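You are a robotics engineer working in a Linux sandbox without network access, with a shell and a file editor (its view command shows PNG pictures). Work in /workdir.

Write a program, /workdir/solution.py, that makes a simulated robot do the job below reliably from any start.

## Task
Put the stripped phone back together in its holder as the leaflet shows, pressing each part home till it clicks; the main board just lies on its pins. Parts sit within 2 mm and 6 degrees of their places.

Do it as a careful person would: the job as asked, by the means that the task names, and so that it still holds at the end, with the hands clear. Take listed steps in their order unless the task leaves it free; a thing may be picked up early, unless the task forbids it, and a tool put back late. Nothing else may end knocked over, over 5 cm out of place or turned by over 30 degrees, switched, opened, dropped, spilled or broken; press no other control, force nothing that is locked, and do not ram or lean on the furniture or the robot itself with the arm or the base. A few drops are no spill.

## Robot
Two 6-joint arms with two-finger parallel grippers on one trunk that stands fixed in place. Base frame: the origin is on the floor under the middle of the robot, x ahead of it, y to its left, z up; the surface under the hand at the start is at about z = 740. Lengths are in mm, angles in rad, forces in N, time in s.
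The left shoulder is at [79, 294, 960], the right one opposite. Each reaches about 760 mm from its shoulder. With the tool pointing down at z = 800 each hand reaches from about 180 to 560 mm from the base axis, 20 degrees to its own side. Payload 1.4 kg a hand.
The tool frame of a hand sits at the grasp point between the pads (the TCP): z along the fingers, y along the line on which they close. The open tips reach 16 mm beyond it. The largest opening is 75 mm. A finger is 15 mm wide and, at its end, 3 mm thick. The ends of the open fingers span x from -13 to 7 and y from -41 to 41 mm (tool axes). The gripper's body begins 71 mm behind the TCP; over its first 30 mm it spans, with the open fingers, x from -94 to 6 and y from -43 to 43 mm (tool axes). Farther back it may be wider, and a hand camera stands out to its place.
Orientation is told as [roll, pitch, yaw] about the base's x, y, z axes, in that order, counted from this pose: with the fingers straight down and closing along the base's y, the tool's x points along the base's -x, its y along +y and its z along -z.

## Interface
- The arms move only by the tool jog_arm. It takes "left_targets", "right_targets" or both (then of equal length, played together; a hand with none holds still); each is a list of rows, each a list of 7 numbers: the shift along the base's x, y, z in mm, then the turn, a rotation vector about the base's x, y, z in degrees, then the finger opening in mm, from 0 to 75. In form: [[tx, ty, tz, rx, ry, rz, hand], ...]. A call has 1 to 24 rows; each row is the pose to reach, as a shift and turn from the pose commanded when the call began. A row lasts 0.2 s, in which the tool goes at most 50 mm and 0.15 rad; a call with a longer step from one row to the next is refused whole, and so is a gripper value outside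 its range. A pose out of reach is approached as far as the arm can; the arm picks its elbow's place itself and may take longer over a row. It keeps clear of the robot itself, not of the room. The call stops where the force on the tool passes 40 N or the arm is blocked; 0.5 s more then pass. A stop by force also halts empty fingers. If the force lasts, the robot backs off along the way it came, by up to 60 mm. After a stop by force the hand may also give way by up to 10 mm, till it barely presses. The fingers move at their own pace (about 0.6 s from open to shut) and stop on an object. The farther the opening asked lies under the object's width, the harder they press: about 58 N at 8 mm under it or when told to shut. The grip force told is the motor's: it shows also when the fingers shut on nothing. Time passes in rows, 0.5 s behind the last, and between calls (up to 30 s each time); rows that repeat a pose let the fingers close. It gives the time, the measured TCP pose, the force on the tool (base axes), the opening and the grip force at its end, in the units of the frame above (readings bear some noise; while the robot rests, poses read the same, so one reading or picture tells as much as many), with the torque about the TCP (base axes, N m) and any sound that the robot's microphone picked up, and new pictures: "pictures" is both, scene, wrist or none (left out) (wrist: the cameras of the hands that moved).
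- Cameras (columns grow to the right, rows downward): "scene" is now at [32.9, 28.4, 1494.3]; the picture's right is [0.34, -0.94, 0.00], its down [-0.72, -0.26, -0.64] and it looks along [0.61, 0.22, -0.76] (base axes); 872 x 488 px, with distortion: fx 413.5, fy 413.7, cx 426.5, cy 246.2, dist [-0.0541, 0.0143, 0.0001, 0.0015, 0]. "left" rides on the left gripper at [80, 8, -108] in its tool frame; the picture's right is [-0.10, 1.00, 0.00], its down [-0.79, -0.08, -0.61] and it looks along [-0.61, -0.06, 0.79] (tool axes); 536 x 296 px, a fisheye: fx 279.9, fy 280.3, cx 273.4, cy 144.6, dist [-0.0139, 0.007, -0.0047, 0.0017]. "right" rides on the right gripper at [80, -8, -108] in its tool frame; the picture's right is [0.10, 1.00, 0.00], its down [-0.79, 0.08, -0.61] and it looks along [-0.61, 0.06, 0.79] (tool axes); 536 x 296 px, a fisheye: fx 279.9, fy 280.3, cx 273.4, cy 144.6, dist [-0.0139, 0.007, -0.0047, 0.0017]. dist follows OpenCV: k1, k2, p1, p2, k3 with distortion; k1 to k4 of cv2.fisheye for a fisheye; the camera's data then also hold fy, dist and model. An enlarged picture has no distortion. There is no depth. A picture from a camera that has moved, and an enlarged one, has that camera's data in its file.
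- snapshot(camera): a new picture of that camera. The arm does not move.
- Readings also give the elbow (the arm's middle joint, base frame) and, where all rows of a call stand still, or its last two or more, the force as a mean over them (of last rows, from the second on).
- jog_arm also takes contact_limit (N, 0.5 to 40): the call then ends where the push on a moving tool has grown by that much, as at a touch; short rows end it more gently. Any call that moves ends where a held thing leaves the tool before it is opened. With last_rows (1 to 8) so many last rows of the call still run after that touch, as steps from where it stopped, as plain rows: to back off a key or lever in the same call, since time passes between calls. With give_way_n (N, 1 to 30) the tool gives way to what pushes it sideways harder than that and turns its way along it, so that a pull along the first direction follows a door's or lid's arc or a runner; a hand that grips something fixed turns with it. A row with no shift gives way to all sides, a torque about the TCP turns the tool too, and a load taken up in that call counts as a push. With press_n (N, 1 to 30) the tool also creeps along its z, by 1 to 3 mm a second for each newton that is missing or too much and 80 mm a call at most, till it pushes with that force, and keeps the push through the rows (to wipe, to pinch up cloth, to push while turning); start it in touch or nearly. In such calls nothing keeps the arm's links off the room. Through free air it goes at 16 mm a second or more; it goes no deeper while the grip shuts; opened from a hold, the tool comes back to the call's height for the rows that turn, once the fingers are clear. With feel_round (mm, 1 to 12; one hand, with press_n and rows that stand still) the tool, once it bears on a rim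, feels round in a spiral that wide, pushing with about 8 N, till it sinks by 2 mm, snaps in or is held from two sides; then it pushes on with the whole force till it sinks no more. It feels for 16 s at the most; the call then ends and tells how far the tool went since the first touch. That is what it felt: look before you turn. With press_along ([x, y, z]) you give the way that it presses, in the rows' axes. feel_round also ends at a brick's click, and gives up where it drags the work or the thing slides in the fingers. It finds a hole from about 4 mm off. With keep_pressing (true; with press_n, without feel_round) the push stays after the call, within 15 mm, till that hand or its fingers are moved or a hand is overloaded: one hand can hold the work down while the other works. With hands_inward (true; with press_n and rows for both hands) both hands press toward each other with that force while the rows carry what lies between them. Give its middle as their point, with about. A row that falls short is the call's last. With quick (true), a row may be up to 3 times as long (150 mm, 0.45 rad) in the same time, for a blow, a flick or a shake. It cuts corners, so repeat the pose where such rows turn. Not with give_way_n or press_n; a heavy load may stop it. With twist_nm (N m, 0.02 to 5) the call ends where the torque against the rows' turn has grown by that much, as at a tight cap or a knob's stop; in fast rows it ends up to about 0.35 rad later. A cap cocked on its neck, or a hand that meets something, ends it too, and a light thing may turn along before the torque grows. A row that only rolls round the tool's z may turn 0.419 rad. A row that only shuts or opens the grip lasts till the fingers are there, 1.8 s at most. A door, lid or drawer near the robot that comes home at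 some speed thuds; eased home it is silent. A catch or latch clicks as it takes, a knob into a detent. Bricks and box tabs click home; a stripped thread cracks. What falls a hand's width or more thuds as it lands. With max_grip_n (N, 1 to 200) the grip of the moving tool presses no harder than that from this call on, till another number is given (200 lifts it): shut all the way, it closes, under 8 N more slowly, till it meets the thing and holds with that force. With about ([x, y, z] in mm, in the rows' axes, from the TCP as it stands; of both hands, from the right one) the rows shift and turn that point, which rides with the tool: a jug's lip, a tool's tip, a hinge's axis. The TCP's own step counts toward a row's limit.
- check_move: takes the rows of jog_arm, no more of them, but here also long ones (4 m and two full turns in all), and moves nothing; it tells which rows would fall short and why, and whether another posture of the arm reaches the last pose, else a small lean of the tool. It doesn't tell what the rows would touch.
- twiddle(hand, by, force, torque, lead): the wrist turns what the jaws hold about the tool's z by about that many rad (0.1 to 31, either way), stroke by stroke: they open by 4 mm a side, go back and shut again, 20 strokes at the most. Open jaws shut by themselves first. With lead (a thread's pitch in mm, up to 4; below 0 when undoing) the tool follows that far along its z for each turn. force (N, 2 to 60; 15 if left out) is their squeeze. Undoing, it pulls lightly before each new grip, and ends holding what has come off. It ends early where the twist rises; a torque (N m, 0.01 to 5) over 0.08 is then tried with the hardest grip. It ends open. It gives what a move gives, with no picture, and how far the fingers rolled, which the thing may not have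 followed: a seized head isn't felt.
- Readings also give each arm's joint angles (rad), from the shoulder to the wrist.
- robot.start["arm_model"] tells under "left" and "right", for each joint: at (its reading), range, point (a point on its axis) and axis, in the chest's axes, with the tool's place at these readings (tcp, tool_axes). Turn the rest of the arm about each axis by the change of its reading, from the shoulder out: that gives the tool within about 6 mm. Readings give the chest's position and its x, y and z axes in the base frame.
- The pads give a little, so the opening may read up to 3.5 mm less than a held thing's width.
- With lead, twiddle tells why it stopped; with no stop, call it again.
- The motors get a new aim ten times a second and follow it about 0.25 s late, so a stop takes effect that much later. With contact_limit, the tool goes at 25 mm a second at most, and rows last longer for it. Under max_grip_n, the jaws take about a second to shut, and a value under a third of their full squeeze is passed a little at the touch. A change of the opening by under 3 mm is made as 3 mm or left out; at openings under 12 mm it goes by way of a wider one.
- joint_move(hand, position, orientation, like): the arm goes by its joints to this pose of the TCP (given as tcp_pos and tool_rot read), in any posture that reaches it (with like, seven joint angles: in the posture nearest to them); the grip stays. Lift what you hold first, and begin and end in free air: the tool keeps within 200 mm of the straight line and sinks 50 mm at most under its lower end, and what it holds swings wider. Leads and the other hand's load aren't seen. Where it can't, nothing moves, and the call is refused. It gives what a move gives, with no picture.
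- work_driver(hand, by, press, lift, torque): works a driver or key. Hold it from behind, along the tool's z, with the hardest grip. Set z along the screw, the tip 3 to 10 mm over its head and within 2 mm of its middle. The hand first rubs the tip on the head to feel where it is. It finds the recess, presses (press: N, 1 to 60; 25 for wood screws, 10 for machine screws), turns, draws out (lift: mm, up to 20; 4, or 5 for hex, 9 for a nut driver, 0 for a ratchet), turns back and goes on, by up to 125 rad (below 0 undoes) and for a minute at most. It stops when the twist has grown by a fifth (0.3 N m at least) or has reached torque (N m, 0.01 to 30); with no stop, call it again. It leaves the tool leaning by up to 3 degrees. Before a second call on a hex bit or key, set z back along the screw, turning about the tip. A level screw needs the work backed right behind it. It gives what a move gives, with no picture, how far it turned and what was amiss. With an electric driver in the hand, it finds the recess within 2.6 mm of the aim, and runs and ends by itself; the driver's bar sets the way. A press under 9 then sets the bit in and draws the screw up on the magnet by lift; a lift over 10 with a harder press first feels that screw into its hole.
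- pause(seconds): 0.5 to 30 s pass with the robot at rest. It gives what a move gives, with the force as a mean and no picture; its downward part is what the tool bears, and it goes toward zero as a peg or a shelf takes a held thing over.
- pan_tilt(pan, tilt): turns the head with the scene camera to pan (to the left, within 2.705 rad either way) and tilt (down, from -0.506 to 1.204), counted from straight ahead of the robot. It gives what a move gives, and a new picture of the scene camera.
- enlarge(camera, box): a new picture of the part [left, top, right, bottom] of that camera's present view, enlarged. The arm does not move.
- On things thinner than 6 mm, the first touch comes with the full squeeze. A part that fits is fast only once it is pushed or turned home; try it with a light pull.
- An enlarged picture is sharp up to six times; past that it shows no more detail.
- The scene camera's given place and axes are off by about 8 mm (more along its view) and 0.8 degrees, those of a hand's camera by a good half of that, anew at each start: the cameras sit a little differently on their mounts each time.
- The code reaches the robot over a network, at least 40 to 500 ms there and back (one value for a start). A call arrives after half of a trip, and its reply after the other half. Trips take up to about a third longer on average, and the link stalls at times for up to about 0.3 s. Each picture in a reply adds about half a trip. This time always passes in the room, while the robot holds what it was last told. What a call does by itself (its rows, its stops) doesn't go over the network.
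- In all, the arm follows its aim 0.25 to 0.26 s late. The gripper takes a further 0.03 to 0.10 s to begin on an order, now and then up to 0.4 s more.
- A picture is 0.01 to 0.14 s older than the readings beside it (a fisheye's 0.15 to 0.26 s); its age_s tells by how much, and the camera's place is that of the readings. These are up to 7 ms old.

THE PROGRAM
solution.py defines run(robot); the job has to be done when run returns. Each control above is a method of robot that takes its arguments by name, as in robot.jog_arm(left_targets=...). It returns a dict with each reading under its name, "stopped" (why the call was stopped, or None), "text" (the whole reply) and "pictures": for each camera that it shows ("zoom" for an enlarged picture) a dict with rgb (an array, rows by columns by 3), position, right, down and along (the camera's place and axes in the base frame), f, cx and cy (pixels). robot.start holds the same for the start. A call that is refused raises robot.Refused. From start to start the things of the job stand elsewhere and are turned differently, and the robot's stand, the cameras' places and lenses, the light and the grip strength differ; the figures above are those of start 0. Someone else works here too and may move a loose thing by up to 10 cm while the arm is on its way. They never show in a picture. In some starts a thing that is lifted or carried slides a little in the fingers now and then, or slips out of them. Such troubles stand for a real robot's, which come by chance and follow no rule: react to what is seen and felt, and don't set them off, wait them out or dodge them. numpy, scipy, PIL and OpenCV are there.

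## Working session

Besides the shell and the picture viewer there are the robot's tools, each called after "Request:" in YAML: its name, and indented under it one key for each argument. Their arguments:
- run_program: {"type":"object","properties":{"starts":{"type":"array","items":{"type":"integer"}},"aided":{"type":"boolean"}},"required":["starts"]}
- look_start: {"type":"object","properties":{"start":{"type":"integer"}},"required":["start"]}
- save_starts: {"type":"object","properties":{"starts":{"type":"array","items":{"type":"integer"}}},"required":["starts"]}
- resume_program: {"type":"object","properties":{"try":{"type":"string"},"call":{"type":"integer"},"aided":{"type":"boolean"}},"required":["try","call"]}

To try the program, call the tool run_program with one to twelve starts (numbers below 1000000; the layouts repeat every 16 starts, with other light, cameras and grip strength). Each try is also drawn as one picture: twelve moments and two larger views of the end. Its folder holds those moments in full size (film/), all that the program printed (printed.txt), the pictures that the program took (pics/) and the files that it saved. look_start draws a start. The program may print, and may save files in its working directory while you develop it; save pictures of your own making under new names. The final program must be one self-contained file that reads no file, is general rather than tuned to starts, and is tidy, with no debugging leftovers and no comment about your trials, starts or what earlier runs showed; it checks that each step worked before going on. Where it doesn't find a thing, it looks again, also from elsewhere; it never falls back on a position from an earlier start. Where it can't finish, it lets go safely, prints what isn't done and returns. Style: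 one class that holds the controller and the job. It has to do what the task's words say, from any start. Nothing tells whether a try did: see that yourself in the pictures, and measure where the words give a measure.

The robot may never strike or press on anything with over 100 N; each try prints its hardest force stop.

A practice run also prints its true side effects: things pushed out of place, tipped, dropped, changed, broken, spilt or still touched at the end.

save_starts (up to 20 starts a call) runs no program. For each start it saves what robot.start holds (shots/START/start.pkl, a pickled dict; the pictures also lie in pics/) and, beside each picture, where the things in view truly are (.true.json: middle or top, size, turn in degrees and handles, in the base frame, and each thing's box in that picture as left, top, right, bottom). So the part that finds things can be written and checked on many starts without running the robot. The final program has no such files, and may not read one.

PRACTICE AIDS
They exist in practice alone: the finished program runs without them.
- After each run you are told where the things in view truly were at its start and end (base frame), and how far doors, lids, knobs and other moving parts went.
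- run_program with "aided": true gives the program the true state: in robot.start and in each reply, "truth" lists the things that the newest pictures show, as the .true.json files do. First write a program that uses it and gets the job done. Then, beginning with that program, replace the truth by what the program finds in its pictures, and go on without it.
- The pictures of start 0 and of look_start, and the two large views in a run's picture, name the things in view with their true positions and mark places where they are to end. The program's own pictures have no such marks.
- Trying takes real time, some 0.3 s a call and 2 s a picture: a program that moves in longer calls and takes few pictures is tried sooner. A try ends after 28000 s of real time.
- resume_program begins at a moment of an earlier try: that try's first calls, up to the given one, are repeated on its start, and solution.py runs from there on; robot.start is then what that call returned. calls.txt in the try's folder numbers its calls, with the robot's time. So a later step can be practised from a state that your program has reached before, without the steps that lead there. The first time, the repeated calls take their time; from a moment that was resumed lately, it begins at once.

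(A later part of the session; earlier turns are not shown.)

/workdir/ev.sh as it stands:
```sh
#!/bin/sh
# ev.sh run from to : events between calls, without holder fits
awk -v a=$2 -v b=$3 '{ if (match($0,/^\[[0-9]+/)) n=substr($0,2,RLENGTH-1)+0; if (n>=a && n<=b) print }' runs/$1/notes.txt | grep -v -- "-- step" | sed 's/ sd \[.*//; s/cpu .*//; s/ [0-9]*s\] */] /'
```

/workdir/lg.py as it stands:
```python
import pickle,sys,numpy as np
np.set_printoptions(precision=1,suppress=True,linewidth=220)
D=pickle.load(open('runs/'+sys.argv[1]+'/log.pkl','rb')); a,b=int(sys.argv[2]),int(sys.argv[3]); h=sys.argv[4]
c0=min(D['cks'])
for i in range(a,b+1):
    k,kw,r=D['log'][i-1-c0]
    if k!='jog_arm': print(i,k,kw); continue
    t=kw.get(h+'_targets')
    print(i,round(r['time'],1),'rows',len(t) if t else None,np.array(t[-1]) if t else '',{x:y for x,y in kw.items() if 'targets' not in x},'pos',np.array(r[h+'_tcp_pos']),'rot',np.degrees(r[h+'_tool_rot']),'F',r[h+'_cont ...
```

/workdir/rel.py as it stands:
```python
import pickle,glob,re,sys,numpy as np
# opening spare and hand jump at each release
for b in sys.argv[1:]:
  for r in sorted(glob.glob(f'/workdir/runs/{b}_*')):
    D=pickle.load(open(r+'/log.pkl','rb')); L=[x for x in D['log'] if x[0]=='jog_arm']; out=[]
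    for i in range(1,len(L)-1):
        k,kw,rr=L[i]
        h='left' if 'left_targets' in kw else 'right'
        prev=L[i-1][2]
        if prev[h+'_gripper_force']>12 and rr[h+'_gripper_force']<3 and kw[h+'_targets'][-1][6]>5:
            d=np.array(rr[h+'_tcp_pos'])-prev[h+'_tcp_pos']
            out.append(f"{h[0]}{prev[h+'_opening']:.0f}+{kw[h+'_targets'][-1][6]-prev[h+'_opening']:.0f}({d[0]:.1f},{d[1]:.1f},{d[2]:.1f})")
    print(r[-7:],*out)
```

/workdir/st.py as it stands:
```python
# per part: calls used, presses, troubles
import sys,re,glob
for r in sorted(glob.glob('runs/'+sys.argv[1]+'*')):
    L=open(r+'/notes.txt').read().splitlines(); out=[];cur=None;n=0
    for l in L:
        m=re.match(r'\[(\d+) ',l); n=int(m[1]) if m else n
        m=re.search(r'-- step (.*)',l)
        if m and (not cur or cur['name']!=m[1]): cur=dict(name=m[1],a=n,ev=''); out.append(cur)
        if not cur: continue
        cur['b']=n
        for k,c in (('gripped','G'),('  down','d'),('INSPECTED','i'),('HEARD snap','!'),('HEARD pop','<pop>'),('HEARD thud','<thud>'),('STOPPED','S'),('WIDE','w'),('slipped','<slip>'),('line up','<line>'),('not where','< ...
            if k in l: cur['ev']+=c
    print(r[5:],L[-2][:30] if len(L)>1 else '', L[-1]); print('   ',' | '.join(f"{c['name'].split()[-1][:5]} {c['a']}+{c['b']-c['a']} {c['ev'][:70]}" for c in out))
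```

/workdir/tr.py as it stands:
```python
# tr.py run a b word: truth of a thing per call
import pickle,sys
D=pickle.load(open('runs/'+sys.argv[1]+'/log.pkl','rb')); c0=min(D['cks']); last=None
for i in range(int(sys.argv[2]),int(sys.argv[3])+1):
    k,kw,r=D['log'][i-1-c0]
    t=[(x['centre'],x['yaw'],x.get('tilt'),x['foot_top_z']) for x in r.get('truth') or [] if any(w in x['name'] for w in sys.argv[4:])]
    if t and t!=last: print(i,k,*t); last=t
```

Request:
run_program:
  starts: [80,81,82,83,84,85,86,87,88,89,90,91]
  aided: true

```text
start 80: the program ran to its end; ended at 628 s after 415 calls; force stops 0; side effects: none; picture: runs/038_start80/film.png
truly, at the start (base frame, mm): main board middle [464.0, 155.0, 756.0], turned -80.0 degrees; processor shield middle [535.0, 80.0, 756.0], turned -58.0 degrees; camera unit middle [595.0, 80.0, 758.0], turned -108.0 degrees; earpiece unit middle [600.0, -130.0, 757.0], turned -78.0 degrees; charging port unit middle [540.0, -133.0, 757.0], turned -160.0 degrees; loudspeaker unit middle [480.0, -130.0, 757.0], turned -65.0 degrees; vibration motor middle [475.0, 80.0, 757.0], turned -90.0 degrees; slim battery middle [560.0, -210.0, 757.0], turned -106.0 degrees; back cover middle [578.0, 165.0, 751.0], turned -90.0 degrees; clamped phone frame middle [530.0, -25.0, 765.0], turned -90.0 degrees; beige job board middle [530.0, -25.0, 748.0], turned -90.0 degrees
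truly, at the end (base frame, mm): main board middle [559.0, -25.0, 781.0], turned -90.0 degrees; processor shield middle [559.0, -25.0, 783.0], turned -89.0 degrees; camera unit middle [582.0, -10.0, 781.0], turned -90.0 degrees; charging port unit middle [479.0, -25.0, 780.0], turned -90.0 degrees; loudspeaker unit middle [480.0, -42.0, 780.0], turned -90.0 degrees; vibration motor middle [479.0, -8.0, 780.0], turned -86.0 degrees; slim battery middle [518.0, -25.0, 781.0], turned -90.0 degrees; back cover middle [531.0, -25.0, 782.0], turned -90.0 degrees
The phone is back together.
calls 415 zooms 59 sim 628.4 real 1239 cpu 77

start 81: the program ran to its end; ended at 687 s after 445 calls; force stops 0; side effects: none; picture: runs/038_start81/film.png
truly, at the start (base frame, mm): main board middle [464.0, 155.0, 756.0], turned -80.0 degrees; processor shield middle [535.0, 80.0, 756.0], turned -58.0 degrees; camera unit middle [595.0, 80.0, 758.0], turned -108.0 degrees; earpiece unit middle [600.0, -130.0, 757.0], turned -78.0 degrees; charging port unit middle [540.0, -133.0, 757.0], turned -160.0 degrees; loudspeaker unit middle [480.0, -130.0, 757.0], turned -65.0 degrees; vibration motor middle [475.0, 80.0, 757.0], turned -90.0 degrees; slim battery middle [560.0, -210.0, 757.0], turned -106.0 degrees; back cover middle [578.0, 165.0, 751.0], turned -90.0 degrees; clamped phone frame middle [530.0, -25.0, 765.0], turned -90.0 degrees; beige job board middle [530.0, -25.0, 748.0], turned -90.0 degrees
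truly, at the end (base frame, mm): main board middle [559.0, -25.0, 781.0], turned -90.0 degrees; camera unit middle [582.0, -10.0, 781.0], turned -88.0 degrees; earpiece unit middle [584.0, -38.0, 780.0], turned -90.0 degrees; charging port unit middle [479.0, -25.0, 780.0], turned -91.0 degrees; loudspeaker unit middle [480.0, -42.0, 780.0], turned -88.0 degrees; slim battery middle [518.0, -25.0, 781.0], turned -90.0 degrees; back cover middle [531.0, -25.0, 782.0], turned -90.0 degrees
The phone is back together.
calls 445 zooms 57 sim 686.4 real 1248 cpu 67

start 82: the program ran to its end; ended at 689 s after 495 calls; force stops 0; side effects: none; picture: runs/038_start82/film.png
truly, at the start (base frame, mm): main board middle [464.0, 155.0, 756.0], turned -80.0 degrees; processor shield middle [535.0, 80.0, 756.0], turned -58.0 degrees; camera unit middle [595.0, 80.0, 758.0], turned -108.0 degrees; earpiece unit middle [600.0, -130.0, 757.0], turned -78.0 degrees; charging port unit middle [540.0, -133.0, 757.0], turned -160.0 degrees; loudspeaker unit middle [480.0, -130.0, 757.0], turned -65.0 degrees; vibration motor middle [475.0, 80.0, 757.0], turned -90.0 degrees; slim battery middle [560.0, -210.0, 757.0], turned -106.0 degrees; back cover middle [578.0, 165.0, 751.0], turned -90.0 degrees; clamped phone frame middle [530.0, -25.0, 765.0], turned -90.0 degrees; beige job board middle [530.0, -25.0, 748.0], turned -90.0 degrees
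truly, at the end (base frame, mm): main board middle [559.0, -25.0, 781.0], turned -90.0 degrees; processor shield middle [559.0, -25.0, 783.0], turned -89.0 degrees; camera unit middle [582.0, -10.0, 781.0], turned -90.0 degrees; charging port unit middle [479.0, -25.0, 780.0], turned -90.0 degrees; loudspeaker unit middle [480.0, -42.0, 780.0], turned -90.0 degrees; slim battery middle [518.0, -25.0, 781.0], turned -90.0 degrees; back cover middle [531.0, -25.0, 782.0], turned -90.0 degrees
The phone is back together.
calls 495 zooms 64 sim 689.0 real 1296 cpu 74

start 83: the program ran to its end; ended at 640 s after 413 calls; force stops 0; side effects: none; picture: runs/038_start83/film.png
truly, at the start (base frame, mm): main board middle [464.0, 155.0, 756.0], turned -80.0 degrees; processor shield middle [535.0, 80.0, 756.0], turned -58.0 degrees; camera unit middle [595.0, 80.0, 758.0], turned -108.0 degrees; earpiece unit middle [600.0, -130.0, 757.0], turned -78.0 degrees; charging port unit middle [540.0, -133.0, 757.0], turned -160.0 degrees; loudspeaker unit middle [480.0, -130.0, 757.0], turned -65.0 degrees; vibration motor middle [475.0, 80.0, 757.0], turned -90.0 degrees; slim battery middle [560.0, -210.0, 757.0], turned -106.0 degrees; back cover middle [578.0, 165.0, 751.0], turned -90.0 degrees; clamped phone frame middle [530.0, -25.0, 765.0], turned -90.0 degrees; beige job board middle [530.0, -25.0, 748.0], turned -90.0 degrees
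truly, at the end (base frame, mm): main board middle [559.0, -26.0, 781.0], turned -90.0 degrees; earpiece unit middle [584.0, -38.0, 780.0], turned -90.0 degrees; charging port unit middle [479.0, -25.0, 780.0], turned -90.0 degrees; loudspeaker unit middle [480.0, -43.0, 780.0], turned -90.0 degrees; slim battery middle [518.0, -25.0, 781.0], turned -90.0 degrees; back cover middle [531.0, -25.0, 782.0], turned -90.0 degrees
The phone is back together.
calls 413 zooms 58 sim 639.8 real 1249 cpu 65

start 84: the program ran to its end; ended at 725 s after 411 calls; force stops 0; side effects: none; picture: runs/038_start84/film.png
truly, at the start (base frame, mm): main board middle [464.0, 155.0, 756.0], turned -80.0 degrees; processor shield middle [535.0, 80.0, 756.0], turned -58.0 degrees; camera unit middle [595.0, 80.0, 758.0], turned -108.0 degrees; earpiece unit middle [600.0, -130.0, 757.0], turned -78.0 degrees; charging port unit middle [540.0, -133.0, 757.0], turned -160.0 degrees; loudspeaker unit middle [480.0, -130.0, 757.0], turned -65.0 degrees; vibration motor middle [475.0, 80.0, 757.0], turned -90.0 degrees; slim battery middle [560.0, -210.0, 757.0], turned -106.0 degrees; back cover middle [578.0, 165.0, 751.0], turned -90.0 degrees; clamped phone frame middle [530.0, -25.0, 765.0], turned -90.0 degrees; beige job board middle [530.0, -25.0, 748.0], turned -90.0 degrees
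truly, at the end (base frame, mm): main board middle [559.0, -25.0, 781.0], turned -90.0 degrees; processor shield middle [559.0, -25.0, 783.0], turned -90.0 degrees; camera unit middle [582.0, -10.0, 781.0], turned -89.0 degrees; earpiece unit middle [584.0, -38.0, 780.0], turned -90.0 degrees; charging port unit middle [479.0, -25.0, 780.0], turned -91.0 degrees; loudspeaker unit middle [480.0, -42.0, 780.0], turned -90.0 degrees; vibration motor middle [479.0, -8.0, 780.0], turned -89.0 degrees; slim battery middle [518.0, -25.0, 781.0], turned -90.0 degrees; back cover middle [531.0, -25.0, 782.0], turned -90.0 degrees
The phone is back together.
calls 411 zooms 57 sim 724.5 real 1290 cpu 65

start 85: the program ran to its end; ended at 720 s after 484 calls; force stops 0; side effects: none; picture: runs/038_start85/film.png
truly, at the start (base frame, mm): main board middle [464.0, 155.0, 756.0], turned -80.0 degrees; processor shield middle [535.0, 80.0, 756.0], turned -58.0 degrees; camera unit middle [595.0, 80.0, 758.0], turned -108.0 degrees; earpiece unit middle [600.0, -130.0, 757.0], turned -78.0 degrees; charging port unit middle [540.0, -133.0, 757.0], turned -160.0 degrees; loudspeaker unit middle [480.0, -130.0, 757.0], turned -65.0 degrees; vibration motor middle [475.0, 80.0, 757.0], turned -90.0 degrees; slim battery middle [560.0, -210.0, 757.0], turned -106.0 degrees; back cover middle [578.0, 165.0, 751.0], turned -90.0 degrees; clamped phone frame middle [530.0, -25.0, 765.0], turned -90.0 degrees; beige job board middle [530.0, -25.0, 748.0], turned -90.0 degrees
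truly, at the end (base frame, mm): main board middle [559.0, -25.0, 781.0], turned -90.0 degrees; processor shield middle [559.0, -25.0, 783.0], turned -90.0 degrees; camera unit middle [581.0, -10.0, 781.0], turned -90.0 degrees; charging port unit middle [478.0, -25.0, 780.0], turned -90.0 degrees; loudspeaker unit middle [479.0, -42.0, 780.0], turned -89.0 degrees; vibration motor middle [478.0, -7.0, 780.0], turned -92.0 degrees; slim battery middle [517.0, -25.0, 781.0], turned -90.0 degrees; back cover middle [530.0, -25.0, 782.0], turned -90.0 degrees
The phone is back together.
calls 484 zooms 59 sim 720.2 real 1321 cpu 68

start 86: the program ran to its end; ended at 924 s after 608 calls; force stops 0; side effects: none; picture: runs/038_start86/film.png
truly, at the start (base frame, mm): main board middle [464.0, 155.0, 756.0], turned -80.0 degrees; processor shield middle [535.0, 80.0, 756.0], turned -58.0 degrees; camera unit middle [595.0, 80.0, 758.0], turned -108.0 degrees; earpiece unit middle [600.0, -130.0, 757.0], turned -78.0 degrees; charging port unit middle [540.0, -133.0, 757.0], turned -160.0 degrees; loudspeaker unit middle [480.0, -130.0, 757.0], turned -65.0 degrees; vibration motor middle [475.0, 80.0, 757.0], turned -90.0 degrees; slim battery middle [560.0, -210.0, 757.0], turned -106.0 degrees; back cover middle [578.0, 165.0, 751.0], turned -90.0 degrees; clamped phone frame middle [530.0, -25.0, 765.0], turned -90.0 degrees; beige job board middle [530.0, -25.0, 748.0], turned -90.0 degrees
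truly, at the end (base frame, mm): main board middle [559.0, -25.0, 781.0], turned -90.0 degrees; processor shield middle [559.0, -25.0, 783.0], turned -92.0 degrees; camera unit middle [582.0, -10.0, 781.0], turned -90.0 degrees; loudspeaker unit middle [480.0, -42.0, 780.0], turned -90.0 degrees; vibration motor middle [479.0, -7.0, 780.0], turned -89.0 degrees; slim battery middle [518.0, -25.0, 781.0], turned -90.0 degrees; back cover middle [531.0, -25.0, 782.0], turned -90.0 degrees
The phone is back together.
calls 608 zooms 80 sim 923.5 real 1610 cpu 97

start 87: the program ran to its end; ended at 818 s after 453 calls; force stops 0; side effects: none; picture: runs/038_start87/film.png
truly, at the start (base frame, mm): main board middle [464.0, 155.0, 756.0], turned -80.0 degrees; processor shield middle [535.0, 80.0, 756.0], turned -58.0 degrees; camera unit middle [595.0, 80.0, 758.0], turned -108.0 degrees; earpiece unit middle [600.0, -130.0, 757.0], turned -78.0 degrees; charging port unit middle [540.0, -133.0, 757.0], turned -160.0 degrees; loudspeaker unit middle [480.0, -130.0, 757.0], turned -65.0 degrees; vibration motor middle [475.0, 80.0, 757.0], turned -90.0 degrees; slim battery middle [560.0, -210.0, 757.0], turned -106.0 degrees; back cover middle [578.0, 165.0, 751.0], turned -90.0 degrees; clamped phone frame middle [530.0, -25.0, 765.0], turned -90.0 degrees; beige job board middle [530.0, -25.0, 748.0], turned -90.0 degrees
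truly, at the end (base frame, mm): main board middle [559.0, -25.0, 781.0], turned -90.0 degrees; processor shield middle [559.0, -25.0, 783.0], turned -90.0 degrees; camera unit middle [582.0, -10.0, 781.0], turned -90.0 degrees; charging port unit middle [479.0, -25.0, 780.0], turned -90.0 degrees; loudspeaker unit middle [480.0, -42.0, 780.0], turned -89.0 degrees; slim battery middle [518.0, -25.0, 781.0], turned -90.0 degrees; back cover middle [531.0, -25.0, 782.0], turned -90.0 degrees
The phone is back together.
calls 453 zooms 59 sim 817.9 real 1394 cpu 66

start 88: the program ran to its end; ended at 880 s after 540 calls; force stops 1, the hardest at 40 N; side effects: none; picture: runs/038_start88/film.png
truly, at the start (base frame, mm): main board middle [464.0, 155.0, 756.0], turned -80.0 degrees; processor shield middle [535.0, 80.0, 756.0], turned -58.0 degrees; camera unit middle [595.0, 80.0, 758.0], turned -108.0 degrees; earpiece unit middle [600.0, -130.0, 757.0], turned -78.0 degrees; charging port unit middle [540.0, -133.0, 757.0], turned -160.0 degrees; loudspeaker unit middle [480.0, -130.0, 757.0], turned -65.0 degrees; vibration motor middle [475.0, 80.0, 757.0], turned -90.0 degrees; slim battery middle [560.0, -210.0, 757.0], turned -106.0 degrees; back cover middle [566.0, 185.0, 751.0], turned 12.0 degrees; clamped phone frame middle [530.0, -25.0, 765.0], turned -90.0 degrees; beige job board middle [530.0, -25.0, 748.0], turned -90.0 degrees
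truly, at the end (base frame, mm): main board middle [559.0, -25.0, 781.0], turned -90.0 degrees; processor shield middle [559.0, -25.0, 783.0], turned -90.0 degrees; camera unit middle [582.0, -10.0, 781.0], turned -90.0 degrees; earpiece unit middle [584.0, -38.0, 780.0], turned -90.0 degrees; charging port unit middle [479.0, -25.0, 780.0], turned -90.0 degrees; loudspeaker unit middle [480.0, -43.0, 780.0], turned -91.0 degrees; vibration motor middle [479.0, -8.0, 780.0], turned -89.0 degrees; slim battery middle [518.0, -25.0, 781.0], turned -90.0 degrees; back cover middle [531.0, -25.0, 782.0], turned -90.0 degrees
The phone is back together.
calls 540 zooms 66 sim 880.3 real 1495 cpu 97

start 89: the program ran to its end; ended at 674 s after 468 calls; force stops 0; side effects: none; picture: runs/038_start89/film.png
truly, at the start (base frame, mm): main board middle [464.0, 155.0, 756.0], turned -80.0 degrees; processor shield middle [535.0, 80.0, 756.0], turned -58.0 degrees; camera unit middle [595.0, 80.0, 758.0], turned -108.0 degrees; earpiece unit middle [600.0, -130.0, 757.0], turned -78.0 degrees; charging port unit middle [540.0, -133.0, 757.0], turned -160.0 degrees; loudspeaker unit middle [480.0, -130.0, 757.0], turned -65.0 degrees; vibration motor middle [475.0, 80.0, 757.0], turned -90.0 degrees; slim battery middle [560.0, -210.0, 757.0], turned -106.0 degrees; back cover middle [578.0, 165.0, 751.0], turned -90.0 degrees; clamped phone frame middle [530.0, -25.0, 765.0], turned -90.0 degrees; beige job board middle [530.0, -25.0, 748.0], turned -90.0 degrees
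truly, at the end (base frame, mm): main board middle [559.0, -25.0, 781.0], turned -90.0 degrees; processor shield middle [559.0, -25.0, 783.0], turned -90.0 degrees; camera unit middle [582.0, -10.0, 781.0], turned -90.0 degrees; earpiece unit middle [584.0, -38.0, 780.0], turned -90.0 degrees; charging port unit middle [479.0, -25.0, 780.0], turned -89.0 degrees; loudspeaker unit middle [480.0, -42.0, 780.0], turned -91.0 degrees; slim battery middle [518.0, -25.0, 781.0], turned -90.0 degrees; back cover middle [531.0, -25.0, 782.0], turned -90.0 degrees
The phone is back together.
calls 468 zooms 61 sim 673.9 real 1304 cpu 70

start 90: the program ran to its end; ended at 671 s after 429 calls; force stops 0; side effects: none; picture: runs/038_start90/film.png
truly, at the start (base frame, mm): main board middle [464.0, 155.0, 756.0], turned -80.0 degrees; processor shield middle [535.0, 80.0, 756.0], turned -58.0 degrees; camera unit middle [595.0, 80.0, 758.0], turned -108.0 degrees; earpiece unit middle [600.0, -130.0, 757.0], turned -78.0 degrees; charging port unit middle [540.0, -133.0, 757.0], turned -160.0 degrees; loudspeaker unit middle [480.0, -130.0, 757.0], turned -65.0 degrees; vibration motor middle [475.0, 80.0, 757.0], turned -90.0 degrees; slim battery middle [560.0, -210.0, 757.0], turned -106.0 degrees; back cover middle [583.0, 187.0, 751.0], turned -56.0 degrees; clamped phone frame middle [530.0, -25.0, 765.0], turned -90.0 degrees; beige job board middle [530.0, -25.0, 748.0], turned -90.0 degrees
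truly, at the end (base frame, mm): main board middle [559.0, -25.0, 781.0], turned -90.0 degrees; earpiece unit middle [584.0, -38.0, 780.0], turned -90.0 degrees; charging port unit middle [478.0, -25.0, 780.0], turned -92.0 degrees; loudspeaker unit middle [479.0, -43.0, 780.0], turned -89.0 degrees; slim battery middle [517.0, -25.0, 781.0], turned -90.0 degrees; back cover middle [530.0, -25.0, 782.0], turned -90.0 degrees
The phone is back together.
calls 429 zooms 57 sim 670.6 real 1245 cpu 66

start 91: the program ran to its end; ended at 765 s after 465 calls; force stops 0; side effects: none; picture: runs/038_start91/film.png
truly, at the start (base frame, mm): main board middle [464.0, 155.0, 756.0], turned -80.0 degrees; processor shield middle [535.0, 80.0, 756.0], turned -58.0 degrees; camera unit middle [595.0, 80.0, 758.0], turned -108.0 degrees; earpiece unit middle [600.0, -130.0, 757.0], turned -78.0 degrees; charging port unit middle [540.0, -133.0, 757.0], turned -160.0 degrees; loudspeaker unit middle [480.0, -130.0, 757.0], turned -65.0 degrees; vibration motor middle [475.0, 80.0, 757.0], turned -90.0 degrees; slim battery middle [560.0, -210.0, 757.0], turned -106.0 degrees; back cover middle [578.0, 165.0, 751.0], turned -90.0 degrees; clamped phone frame middle [530.0, -25.0, 765.0], turned -90.0 degrees; beige job board middle [530.0, -25.0, 748.0], turned -90.0 degrees
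truly, at the end (base frame, mm): main board middle [559.0, -25.0, 781.0], turned -90.0 degrees; processor shield middle [559.0, -25.0, 783.0], turned -90.0 degrees; camera unit middle [582.0, -10.0, 781.0], turned -90.0 degrees; charging port unit middle [479.0, -25.0, 780.0], turned -90.0 degrees; loudspeaker unit middle [480.0, -42.0, 780.0], turned -91.0 degrees; vibration motor middle [479.0, -8.0, 780.0], turned -90.0 degrees; slim battery middle [518.0, -25.0, 781.0], turned -90.0 degrees; back cover middle [531.0, -25.0, 782.0], turned -90.0 degrees
The phone is back together.
calls 465 zooms 63 sim 765.1 real 1404 cpu 94
```

```bash
cd /workdir; python3 st.py 038; python3 gs.py 038 shield; python3 rel.py 038
```

```text
038_start80 The phone is back together. calls 415 zooms 59 sim 628.4 real 1239 cpu 77
    earpi 0+86 Gdid! | camer 86+39 Gdid! | port 125+36 Gdid! | motor 161+46 Gdid! | louds 207+43 Gdid! | board 250+33 Gdi | shiel 283+43 Gdid! | batte 326+40 Gdid! | cover 366+47 Gdid!
038_start81 The phone is back together. calls 445 zooms 57 sim 686.4 real 1248 cpu 67
    earpi 0+81 Gdid! | camer 81+57 Gdid! | port 138+45 Gdid! | motor 183+49 Gwdid! | louds 232+43 Gdid! | board 275+35 Gdi | shiel 310+43 Gdid! | batte 353+46 Gdid! | cover 399+44 Gdid!
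038_start82 The phone is back together. calls 495 zooms 64 sim 689.0 real 1296 cpu 74
    earpi 0+87 Gdid! | camer 87+55 Gdid! | port 142+50 Gdid! | motor 192+48 Gdid! | louds 240+45 Gdid! | board 285+69 Gddd | shiel 354+45 Gdid! | batte 399+40 Gdid! | cover 439+54 Gdid!
038_start83 The phone is back together. calls 413 zooms 58 sim 639.8 real 1249 cpu 65
    earpi 0+78 Gdid! | camer 78+36 Gdid! | port 114+40 Gdid! | motor 154+43 Gdid! | louds 197+41 Gdid! | board 238+29 Gdi | shiel 267+53 Gdid! | batte 320+42 Gdid! | cover 362+49 Gdid!
038_start84 The phone is back together. calls 411 zooms 57 sim 724.5 real 1290 cpu 65
    earpi 0+70 Gdid! | camer 70+46 Gdid! | port 116+52 Gdid! | motor 168+40 Gdid! | louds 208+40 Gdid! | board 248+33 Gdi | shiel 281+44 Gdid! | batte 325+39 Gdid! | cover 364+45 Gdid!
038_start85 The phone is back together. calls 484 zooms 59 sim 720.2 real 1321 cpu 68
    earpi 0+81 Gdid! | camer 81+63 Gdid! | port 144+83 Gddid! | motor 227+45 Gdid! | louds 272+39 Gdid! | board 311+32 Gdi | shiel 343+44 Gdid! | batte 387+38 Gdid! | cover 425+57 Gdid!
038_start86 The phone is back together. calls 608 zooms 80 sim 923.5 real 1610 cpu 97
    earpi 0+79 Gdid! | camer 79+51 Gdid! | port 130+55 Gdid! | motor 185+44 Gdid! | louds 229+38 Gdid! | board 267+108 GdG<square>G<square>Gdi | shiel 375+90 Gdwwdww<unclear>did! | batte 465+52 Gdid! | cover 517+90 GwwdiGdid!
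038_start87 The phone is back together. calls 453 zooms 59 sim 817.9 real 1394 cpu 66
    earpi 0+69 Gdid! | camer 69+47 Gdid! | port 116+52 Gdid! | motor 168+40 Gdid! | louds 208+49 Gdid! | board 257+31 Gdi | shiel 288+45 Gdid! | batte 333+45 Gdid! | cover 378+73 G<line>did!
038_start88 The phone is back together. calls 540 zooms 66 sim 880.3 real 1495 cpu 97
    earpi 0+76 Gdid! | camer 76+51 Gdid! | port 127+51 Gdwid! | motor 178+42 Gdid! | louds 220+44 Gdid! | board 264+86 GdwiGddi | shiel 350+47 Gdid! | batte 397+45 Gdid! | cover 442+96 SGdGdid!
038_start89 The phone is back together. calls 468 zooms 61 sim 673.9 real 1304 cpu 70
    earpi 0+82 Gdid! | camer 82+50 Gdid! | port 132+45 Gdid! | motor 177+59 Gdidid! | louds 236+47 Gdid! | board 283+36 Gdwi | shiel 319+50 Gwdid! | batte 369+36 Gdid! | cover 405+61 Gddid!
038_start90 The phone is back together. calls 429 zooms 57 sim 670.6 real 1245 cpu 66
    earpi 0+85 Gdid! | camer 85+43 Gdid! | port 128+54 Gdid! | motor 182+41 Gdid! | louds 223+40 Gdid! | board 263+31 Gdi | shiel 294+47 Gdid! | batte 341+45 Gdid! | cover 386+41 Gdid!
038_start91 The phone is back together. calls 465 zooms 63 sim 765.1 real 1404 cpu 94
    earpi 0+77 Gdid! | camer 77+47 Gdid! | port 124+45 Gdid! | motor 169+43 Gdid! | louds 212+42 Gdid! | board 254+35 Gdi | shiel 289+83 Gww<unclear>ww<unclear>ddGdid! | batte 372+43 Gdid! | cover 415+48 Gdid!
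038_start80 298 shield right 0 34 [(32.6, 0.0), (29.4, 17.2)] [0.3 0.9 -0.2 1.0 0.3 -0.3] 0/756 0/756 3/757 3/793 3/793
038_start81 323 shield left 0 34 [(30.9, 0.0), (29.4, 20.8)] [-1.2 1.6 -0.0 1.1 -1.0 -0.4] 0/756 0/756 0/757 0/799 0/799
038_start82 366 shield right 0 34 [(31.1, 0.1), (29.2, 19.0)] [0.3 -0.1 -0.6 0.4 0.0 -0.2] 0/756 0/756 5/758 4/792 4/792
038_start83 280 shield left 0 34 [(31.1, 0.0), (29.1, 17.1)] [-0.1 -0.1 -0.8 3.4 1.3 0.1] 0/756 0/756 5/757 8/804 8/804
038_start84 295 shield right 0 34 [(30.7, 0.1), (29.4, 17.3)] [0.2 0.9 0.2 1.5 0.0 -0.3] 0/756 0/756 3/757 3/792 3/792
038_start85 357 shield left 0 34 [(31.0, 0.0), (29.2, 21.2)] [1.0 -0.4 0.9 -2.1 -1.9 -0.7] 0/756 0/756 0/756 4/796 4/796
038_start86 389 shield left 0 34 [(31.1, 0.2), (29.2, 17.8)] [-0.9 0.8 -0.2 -0.9 -0.4 -0.4] 0/756 0/756 6/758 6/802 6/802
038_start87 303 shield left 0 34 [(30.7, 0.1), (29.4, 18.2)] [0.9 -1.1 0.6 -0.5 -1.5 -0.6] 0/756 0/756 2/757 3/806 3/806
038_start88 363 shield left 0 38 [(32.4, 0.0), (29.4, 18.3)] [0.2 -0.2 0.4 -0.5 -1.6 -0.6] 0/756 0/756 2/757 1/794 1/793
038_start89 336 shield right 0 34 [(30.5, 0.0), (29.2, 19.9)] [0.2 -1.4 -0.2 0.9 0.7 -0.0] 0/756 0/756 3/757 3/795 3/795
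038_start90 314 shield right 0 30 [(30.6, 0.0), (29.2, 21.5)] [0.1 -1.5 -0.4 -0.2 0.6 0.3] 0/756 0/756 4/757 3/791 3/791
038_start91 304 shield left 0 34 [(31.1, 0.1), (29.2, 20.5)] [-0.5 0.4 -0.0 -4.8 -3.2 -1.2] 0/756 0/756 7/758 11/811 11/810
038_start91 337 shield left 0 34 [(31.1, 0.1), (29.4, 21.3)] [-0.5 -0.4 -0.2 -0.1 -0.5 0.4] 0/748 0/748 3/750 4/806 4/807
start80 r19+14(-0.2,-1.5,-0.1) l17+9(-0.1,-0.1,0.1) r15+14(0.0,-0.1,-0.1) l11+14(0.0,0.2,0.1) r16+14(0.6,-0.4,0.1) l47+14(-0.4,0.4,-0.4) r29+14(1.0,-4.8,1.1) r43+14(1.1,0.6,1.2) l57+14(0.0,0.3,0.0)
start81 r19+14(0.0,-0.2,0.3) l17+9(0.0,-0.3,0.2) r14+14(-0.3,-0.5,-0.2) l10+14(0.4,0.3,0.2) r16+14(-0.1,0.3,0.3) l47+14(-2.5,1.8,-4.8) l29+14(-0.2,-4.7,0.4) r43+14(0.1,-1.0,0.5) l57+14(0.1,-0.1,0.1)
start82 r19+14(-0.2,0.1,0.1) l17+9(-0.1,-0.1,0.1) r14+14(-0.2,0.6,0.3) l11+14(0.0,0.0,0.1) r16+14(0.1,-0.2,0.1) l47+14(0.1,-4.8,1.2) r29+14(-0.3,-0.7,-0.2) r43+14(0.3,-0.5,0.1) l57+14(0.0,0.0,0.0)
start83 r19+14(0.0,0.0,-0.1) l17+9(0.1,0.2,-0.1) r15+14(0.1,-0.5,0.1) l11+14(0.0,0.0,0.1) r16+14(-0.4,-0.9,-1.0) l47+14(-0.1,0.2,0.1) l29+14(0.4,2.3,1.1) r43+14(-1.2,-0.7,-1.0) l57+14(-0.1,-0.2,0.0)
start84 r19+14(0.5,0.3,0.4) l17+9(-0.1,-0.1,-0.1) r15+14(-0.1,0.2,0.0) l11+14(0.0,-0.1,0.1) r16+14(0.3,0.0,0.1) l47+14(0.4,0.2,0.3) r29+14(0.4,-3.5,0.4) r43+14(0.0,0.1,0.2) l57+14(0.1,0.1,0.1)
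start85 r19+14(0.6,1.2,1.1) l17+9(0.1,-0.3,0.2) r15+14(0.6,1.4,0.6) l11+14(-0.3,-0.2,0.1) r16+14(-0.4,0.2,-0.2) l47+14(-0.6,0.5,-1.0) l29+14(-0.9,0.9,-1.9) r43+14(0.0,-3.6,0.6) l57+14(0.2,-0.1,0.1)
start86 r19+14(1.0,4.7,1.0) l17+9(0.1,0.0,0.1) r15+14(0.7,-0.3,0.2) l10+14(0.1,0.0,0.1) r16+14(0.2,0.2,0.3) l47+14(-0.5,-0.4,0.1) r36+18(0.0,0.2,0.1) r50+6(0.4,-1.1,0.8) r47+14(0.2,-0.2,0.2) l29+14(0.5,-4.7,2.0) r43+14(0.1,-0.1,0.1) l57+14(-1.0,1.1,-2.1) r57+14(0.4,-0.6,0.0)
start87 r19+14(-0.2,-0.5,-0.2) l17+9(-0.2,-0.4,0.2) r15+14(-0.6,-0.9,-0.7) l11+14(-0.7,0.0,-0.7) r16+14(0.0,0.4,0.4) l47+14(0.0,-0.5,0.3) l29+14(-0.1,-0.2,0.3) r43+14(0.0,-0.1,0.1) l57+14(0.0,-0.1,0.0)
start88 r19+14(-0.1,-1.2,0.3) l17+9(0.1,-0.5,-0.1) r14+14(0.1,-0.3,0.0) l10+14(0.0,-0.1,0.2) r16+14(-1.3,-0.2,-0.7) l47+14(0.8,-5.2,0.9) l47+14(0.2,-0.1,0.3) l29+14(0.0,-0.1,0.2) r43+14(-0.2,0.1,0.3) l58+14(0.3,0.3,0.2) l57+14(0.1,0.3,0.2)
start89 r19+14(0.0,0.2,0.2) l17+9(-0.2,-0.2,0.1) r15+14(0.0,0.2,0.3) l10+14(0.2,0.0,0.2) r16+14(0.0,0.2,0.1) l47+14(0.0,-0.4,0.2) r29+14(0.3,0.7,0.5) r43+14(-1.4,-1.0,-2.0) l58+14(-0.2,-0.1,0.1)
start90 r19+14(0.3,0.1,0.1) l17+9(0.2,0.1,0.2) r15+14(0.4,0.2,0.2) l10+14(0.0,-0.1,0.0) r16+14(0.3,0.0,0.1) l47+14(-0.1,-0.2,0.1) r29+14(0.2,-0.9,0.2) r43+14(0.2,0.1,0.1) l57+14(-0.2,-0.2,0.4)
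start91 r19+14(-0.5,-0.1,-0.5) l17+9(-1.8,1.3,-3.4) r14+14(-1.2,-0.9,-0.7) l10+14(-3.0,0.9,0.4) r16+14(-0.7,-0.2,-0.4) l47+14(0.2,0.0,0.3) l29+14(0.0,0.1,0.1) l29+14(-0.3,-1.0,0.5) r43+14(0.0,-0.6,0.0) l57+14(0.0,0.0,0.2)
```

```bash
cd /workdir && ./ev.sh 038_start82 296 356 | grep -v " H "; python3 tr.py 038_start82 300 356 "main board"
```

```text
[296] lined 4 [0.1 1.3 0.5 -0.8 -3.3 -0.9]
[299] gripped [(48.8, 0.0), (46.7, 19.9)] [-0.4 1.6 0.5 -0.8 -3.3 -0.8]
[302] fit#57 main board 0.86 79 [-0.0 -0.0 0.6 -1.1 4.1 -0.3]
[302] seen [2.0 -1.2 17.3 0.2 3.3 -0.9] (true [556.0, -27.0, 799.0] -91.00 4 [795.0, 802.0])
[307] lined 5 [0.7 1.2 7.0 -0.9 1.0 0.5]
[308] fit#59 main board 0.99 78 [-0.0 0.0 0.5 -0.7 4.3 -0.3]
[308] seen [1.3 1.2 11.1 -0.5 1.3 0.4] (true [559.0, -26.0, 793.0] -89.00 1 [790.0, 795.0])
[317] lined 9 [0.8 0.7 3.9 -1.1 0.0 0.2]
[318] down [-0.9 2.1 3.2 -0.9 0.5 0.3] [-5.4, 3.9, 5.9]
[320] fit#61 main board 0.91 70 [-0.1 0.1 0.5 -0.7 4.1 -0.2]
[320] seen [-0.4 2.0 4.4 -0.9 0.7 0.3] (true [559.0, -24.0, 786.0] -90.00 0 [784.0, 788.0])
[322] fit#63 main board 0.86 77 [-0.0 0.0 0.5 -0.4 4.0 -0.1]
[322] seen [1.6 4.0 15.8 0.4 -0.4 0.4] (true [562.0, -26.0, 797.0] -90.00 1 [795.0, 800.0])
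[331] lined 9 [0.5 1.5 4.9 -0.9 -0.1 -1.0]
[332] down [0.4 1.8 3.3 -1.1 0.1 -0.9] [-10.6, 7.1, 5.4]
[334] fit#65 main board 0.90 73 [-0.0 0.1 0.6 -0.2 4.2 -0.2]
[334] seen [2.3 1.5 4.5 -0.8 0.6 -1.1] (true [559.0, -27.0, 786.0] -91.00 0 [784.0, 788.0])
[337] fit#67 main board 0.99 77 [-0.0 0.1 0.7 -0.5 4.3 -0.3]
[337] seen [3.3 2.8 9.9 -0.6 0.3 -1.2] (true [560.0, -28.0, 791.0] -91.00 0 [789.0, 793.0])
[340] lined 3 [1.2 1.3 4.5 -1.0 0.3 -0.0]
[341] down [0.7 1.1 2.7 -1.1 0.9 -0.2] [-2.2, 0.7, 7.1]
[343] fit#69 main board 0.92 73 [-0.0 0.1 0.6 -0.4 4.3 -0.3]
[343] seen [1.0 1.7 3.5 -0.9 1.0 -0.3] (true [559.0, -26.0, 785.0] -90.00 0 [783.0, 787.0])
[349] fit#71 main board 0.35 92 [-0.9 -0.1 1.0 0.8 3.5 -0.2]
With the main board: it is not to be seen in its seat.
[349] PLAN main board right 0 30 1.30 from [1.3 29.5 6.1 -0.9 1.0 -0.3] to [0.0 28.0 2.4 0.0 0.0 0.0] 
[354] fit#72 main board 0.95 111 [-0.6 -1.1 -3.8 -0.5 -0.8 -0.5]
[354] fit#73 main board 0.95 111 [-0.7 5.8 -3.7 -1.3 0.2 -0.4]
[354] fit#74 main board 0.55 117 [-4.4 2.7 3.0 4.5 -0.4 0.7]
[354] fit#75 main board 0.27 30 [1.1 0.8 3.4 5.3 -6.5 8.7]
[354] fit#76 main board 0.95 111 [-0.0 0.1 -0.1 -0.0 -0.0 0.0]
[354] PLAN shield right 0 34 0.80 from [-104.4 6.0 -22.5 0.0 0.0 30.0] to [0.0 28.0 4.0 0.0 0.0 0.0] 
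300 jog_arm ([556.0, -27.0, 799.0], -91.0, 4, [795.0, 802.0])
303 jog_arm ([558.0, -27.0, 798.0], -90.0, 1, [795.0, 800.0])
304 jog_arm ([558.0, -27.0, 794.0], -90.0, 1, [792.0, 797.0])
306 jog_arm ([559.0, -26.0, 793.0], -89.0, 1, [790.0, 795.0])
309 jog_arm ([558.0, -22.0, 788.0], -89.0, 1, [786.0, 790.0])
310 jog_arm ([559.0, -24.0, 790.0], -90.0, 0, [788.0, 792.0])
311 jog_arm ([556.0, -24.0, 787.0], -90.0, 1, [784.0, 789.0])
312 jog_arm ([556.0, -25.0, 787.0], -90.0, 1, [784.0, 789.0])
313 jog_arm ([556.0, -25.0, 787.0], -90.0, 1, [785.0, 789.0])
314 jog_arm ([556.0, -25.0, 787.0], -90.0, 1, [785.0, 790.0])
315 jog_arm ([557.0, -24.0, 788.0], -90.0, 1, [786.0, 790.0])
316 jog_arm ([558.0, -24.0, 789.0], -90.0, 0, [787.0, 791.0])
317 jog_arm ([558.0, -24.0, 790.0], -90.0, 0, [788.0, 792.0])
318 jog_arm ([559.0, -24.0, 786.0], -90.0, 0, [784.0, 788.0])
321 jog_arm ([562.0, -26.0, 797.0], -90.0, 1, [795.0, 800.0])
323 jog_arm ([561.0, -27.0, 795.0], -90.0, 1, [793.0, 798.0])
324 jog_arm ([559.0, -28.0, 789.0], -90.0, 1, [787.0, 791.0])
325 jog_arm ([558.0, -26.0, 788.0], -90.0, 0, [786.0, 790.0])
326 jog_arm ([559.0, -26.0, 788.0], -90.0, 0, [786.0, 790.0])
327 jog_arm ([559.0, -28.0, 792.0], -90.0, 1, [789.0, 794.0])
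328 jog_arm ([558.0, -28.0, 791.0], -90.0, 1, [789.0, 793.0])
330 jog_arm ([558.0, -27.0, 791.0], -91.0, 0, [789.0, 793.0])
332 jog_arm ([559.0, -27.0, 786.0], -91.0, 0, [784.0, 788.0])
335 jog_arm ([560.0, -28.0, 791.0], -91.0, 0, [789.0, 793.0])
338 jog_arm ([560.0, -26.0, 791.0], -90.0, 0, [789.0, 793.0])
339 jog_arm ([559.0, -26.0, 790.0], -90.0, 0, [788.0, 793.0])
340 jog_arm ([559.0, -26.0, 790.0], -90.0, 0, [788.0, 792.0])
341 jog_arm ([559.0, -26.0, 785.0], -90.0, 0, [783.0, 787.0])
346 jog_arm ([560.0, -27.0, 789.0], -95.0, 19, [779.0, 800.0])
350 jog_arm ([558.0, -25.0, 781.0], -90.0, 0, [779.0, 783.0])
```

```bash
cd /workdir && ./ev.sh 038_start88 440 480 | grep -v " H "; python3 lg.py 038_start88 441 456 left;  python3 tr.py 038_start88 440 480 "back cover"
```

```text
[440] HEARD snap
[440] force [-5.49, -2.96, 18.62] [-2, 131, 38, 17, -11, 1]
[442] PLAN back cover left 180 6 3.34 from [-210.0 35.0 -30.5 -0.0 0.0 105.0] to [-220.0 40.0 -30.5 0.0 0.0 60.0] 
[446] fit#93 back cover 0.87 266 [-0.1 1.8 -0.4 -0.1 0.1 -3.5]
[450] lined 4 [-0.6 1.0 6.8 0.7 -0.7 1.6]
[461] STOPPED stopped in row 1 (left hand): the force on the tool passed its limit at 40 N (the readings are from after the stop); the commanded pose is now the measured one [75.0, 12.0]
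[461] lined 11 [-2.5 0.9 3.6 0.4 -0.3 0.1]
With the back cover: the left arm was stopped.
[464] PLAN back cover left 180 6 2.95 from [-211.2 34.8 -30.5 -0.1 -0.0 101.6] to [-220.0 40.0 -30.5 0.0 0.0 60.0] 
[468] fit#94 back cover 0.85 277 [-0.9 0.7 -0.2 -0.0 0.2 0.1]
[468] lined 0 [-6.4 4.0 18.8 1.3 1.9 -0.1]
[475] lined 7 [1.5 0.4 -0.6 -0.7 1.4 -0.5]
[478] gripped [(60.0, 0.2), (57.6, 17.9)] [1.2 0.6 -0.6 -0.7 1.5 -0.6]
441 699.7 rows None  {} pos [298.  387.  973.6] rot [ 1.1 -2.5  0.2] F [-1.3, 0.4, 0.4] open 12.4 0.1   real 2.2
442 701.3 rows None  {} pos [298.  387.  973.5] rot [ 1.1 -2.5  0.2] F [-1.5, -0.4, -0.3] open 12.4 0.0   real 1.8
443 716.3 rows None  {} pos [297.9 387.1 973.3] rot [ 1.1 -2.5  0.2] F [-1.7, -0.6, 0.1] open 12.4 0.1   real 8.8
444 720.5 rows 17 [ 272.4 -189.9 -184.9   -3.    -4.2  -73.4   75. ] {} pos [575.  199.5 791. ] rot [  1.4  -7.1 -72.8] F [1.6, -0.9, 0.6] open 75.0 0.0   real 3.3
445 721.4 rows 1 [ 4.6  2.3  3.9  0.1 -0.6  0.8 75. ] {} pos [575.6 200.1 791.4] rot [  1.5  -7.  -72.7] F [-5.3, 1.4, -0.5] open 75.0 0.1   real 0.8
446 enlarge {'camera': 'left', 'box': [132, 0, 332, 200]}
447 723.5 rows 4 [-5.7  0.1 -7.1 -0.2  1.9 -2.5 75. ] {} pos [568.4 201.4 782.4] rot [ -0.9  -6.4 -74.4] F [-7.2, 1.8, 0.3] open 75.0 0.0   real 1.7
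448 725.0 rows 2 [-0.9  1.8 -1.5  0.3  0.5  0.6 75. ] {'quick': True} pos [564.5 200.4 773.3] rot [ -2.   -6.6 -75. ] F [3.4, -1.1, -1.1] open 75.0 0.1   real 1.1
449 725.9 rows 1 [-3.9 -1.  -9.1 -0.5  1.  -0.8 75. ] {} pos [564.2 200.2 773. ] rot [ -2.1  -6.7 -75. ] F [1.8, 0.0, 0.0] open 75.0 0.0   real 0.7
450 726.8 rows 1 [-0.3 -0.2 -0.3 -0.1  0.1 -0.  75. ] {} pos [564.2 200.2 772.9] rot [ -2.1  -6.7 -75. ] F [2.9, -0.1, 0.3] open 75.0 0.1   real 0.7
451 728.0 rows 2 [ 0.  -0.  -0.1  0.   0.   0.  75. ] {'quick': True} pos [569.9 199.4 775.9] rot [ -1.2  -7.1 -75.9] F [-3.9, 0.5, 0.4] open 75.0 0.0   real 0.9
452 729.8 rows 4 [-0.7  0.9 -6.6  0.2  0.5 -1.3 75. ] {} pos [569.2 199.2 776.5] rot [ -1.5  -7.  -75.8] F [-6.2, 1.3, 1.6] open 75.0 0.0   real 1.5
453 731.3 rows 4 [-0.  -0.2  0.   0.   0.2 -0.3 75. ] {} pos [567.3 200.  774.6] rot [ -1.9  -6.7 -76.4] F [-7.3, 1.9, 1.5] open 75.0 0.1   real 1.3
454 732.9 rows 4 [ 0.1  0.1 -0.   0.  -0.  -0.1 75. ] {} pos [566.7 199.6 774.4] rot [ -2.1  -6.6 -76.4] F [-8.3, 0.8, 1.2] open 75.0 0.0   real 1.5
455 734.5 rows 4 [ 0.1  0.   0.   0.2  0.   0.1 75. ] {} pos [568.1 200.3 775.5] rot [ -1.9  -6.7 -76.4] F [-6.5, 1.6, 1.4] open 75.0 0.0   real 1.4
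456 736.1 rows 4 [ 0.   0.1  0.  -0.3  0.1  0.2 75. ] {} pos [567.5 200.  775. ] rot [ -2.   -6.7 -76.4] F [-1.6, -1.1, 0.3] open 75.0 0.0   real 1.3
440 jog_arm ([566.0, 185.0, 751.0], 12.0, 0, [746.0, 756.0])
477 jog_arm ([565.0, 185.0, 751.0], 12.0, 0, [746.0, 756.0])
479 jog_arm ([579.0, 191.0, 773.0], -29.0, 1, [767.0, 779.0])
480 jog_arm ([569.0, 193.0, 752.0], -29.0, 1, [746.0, 758.0])
```

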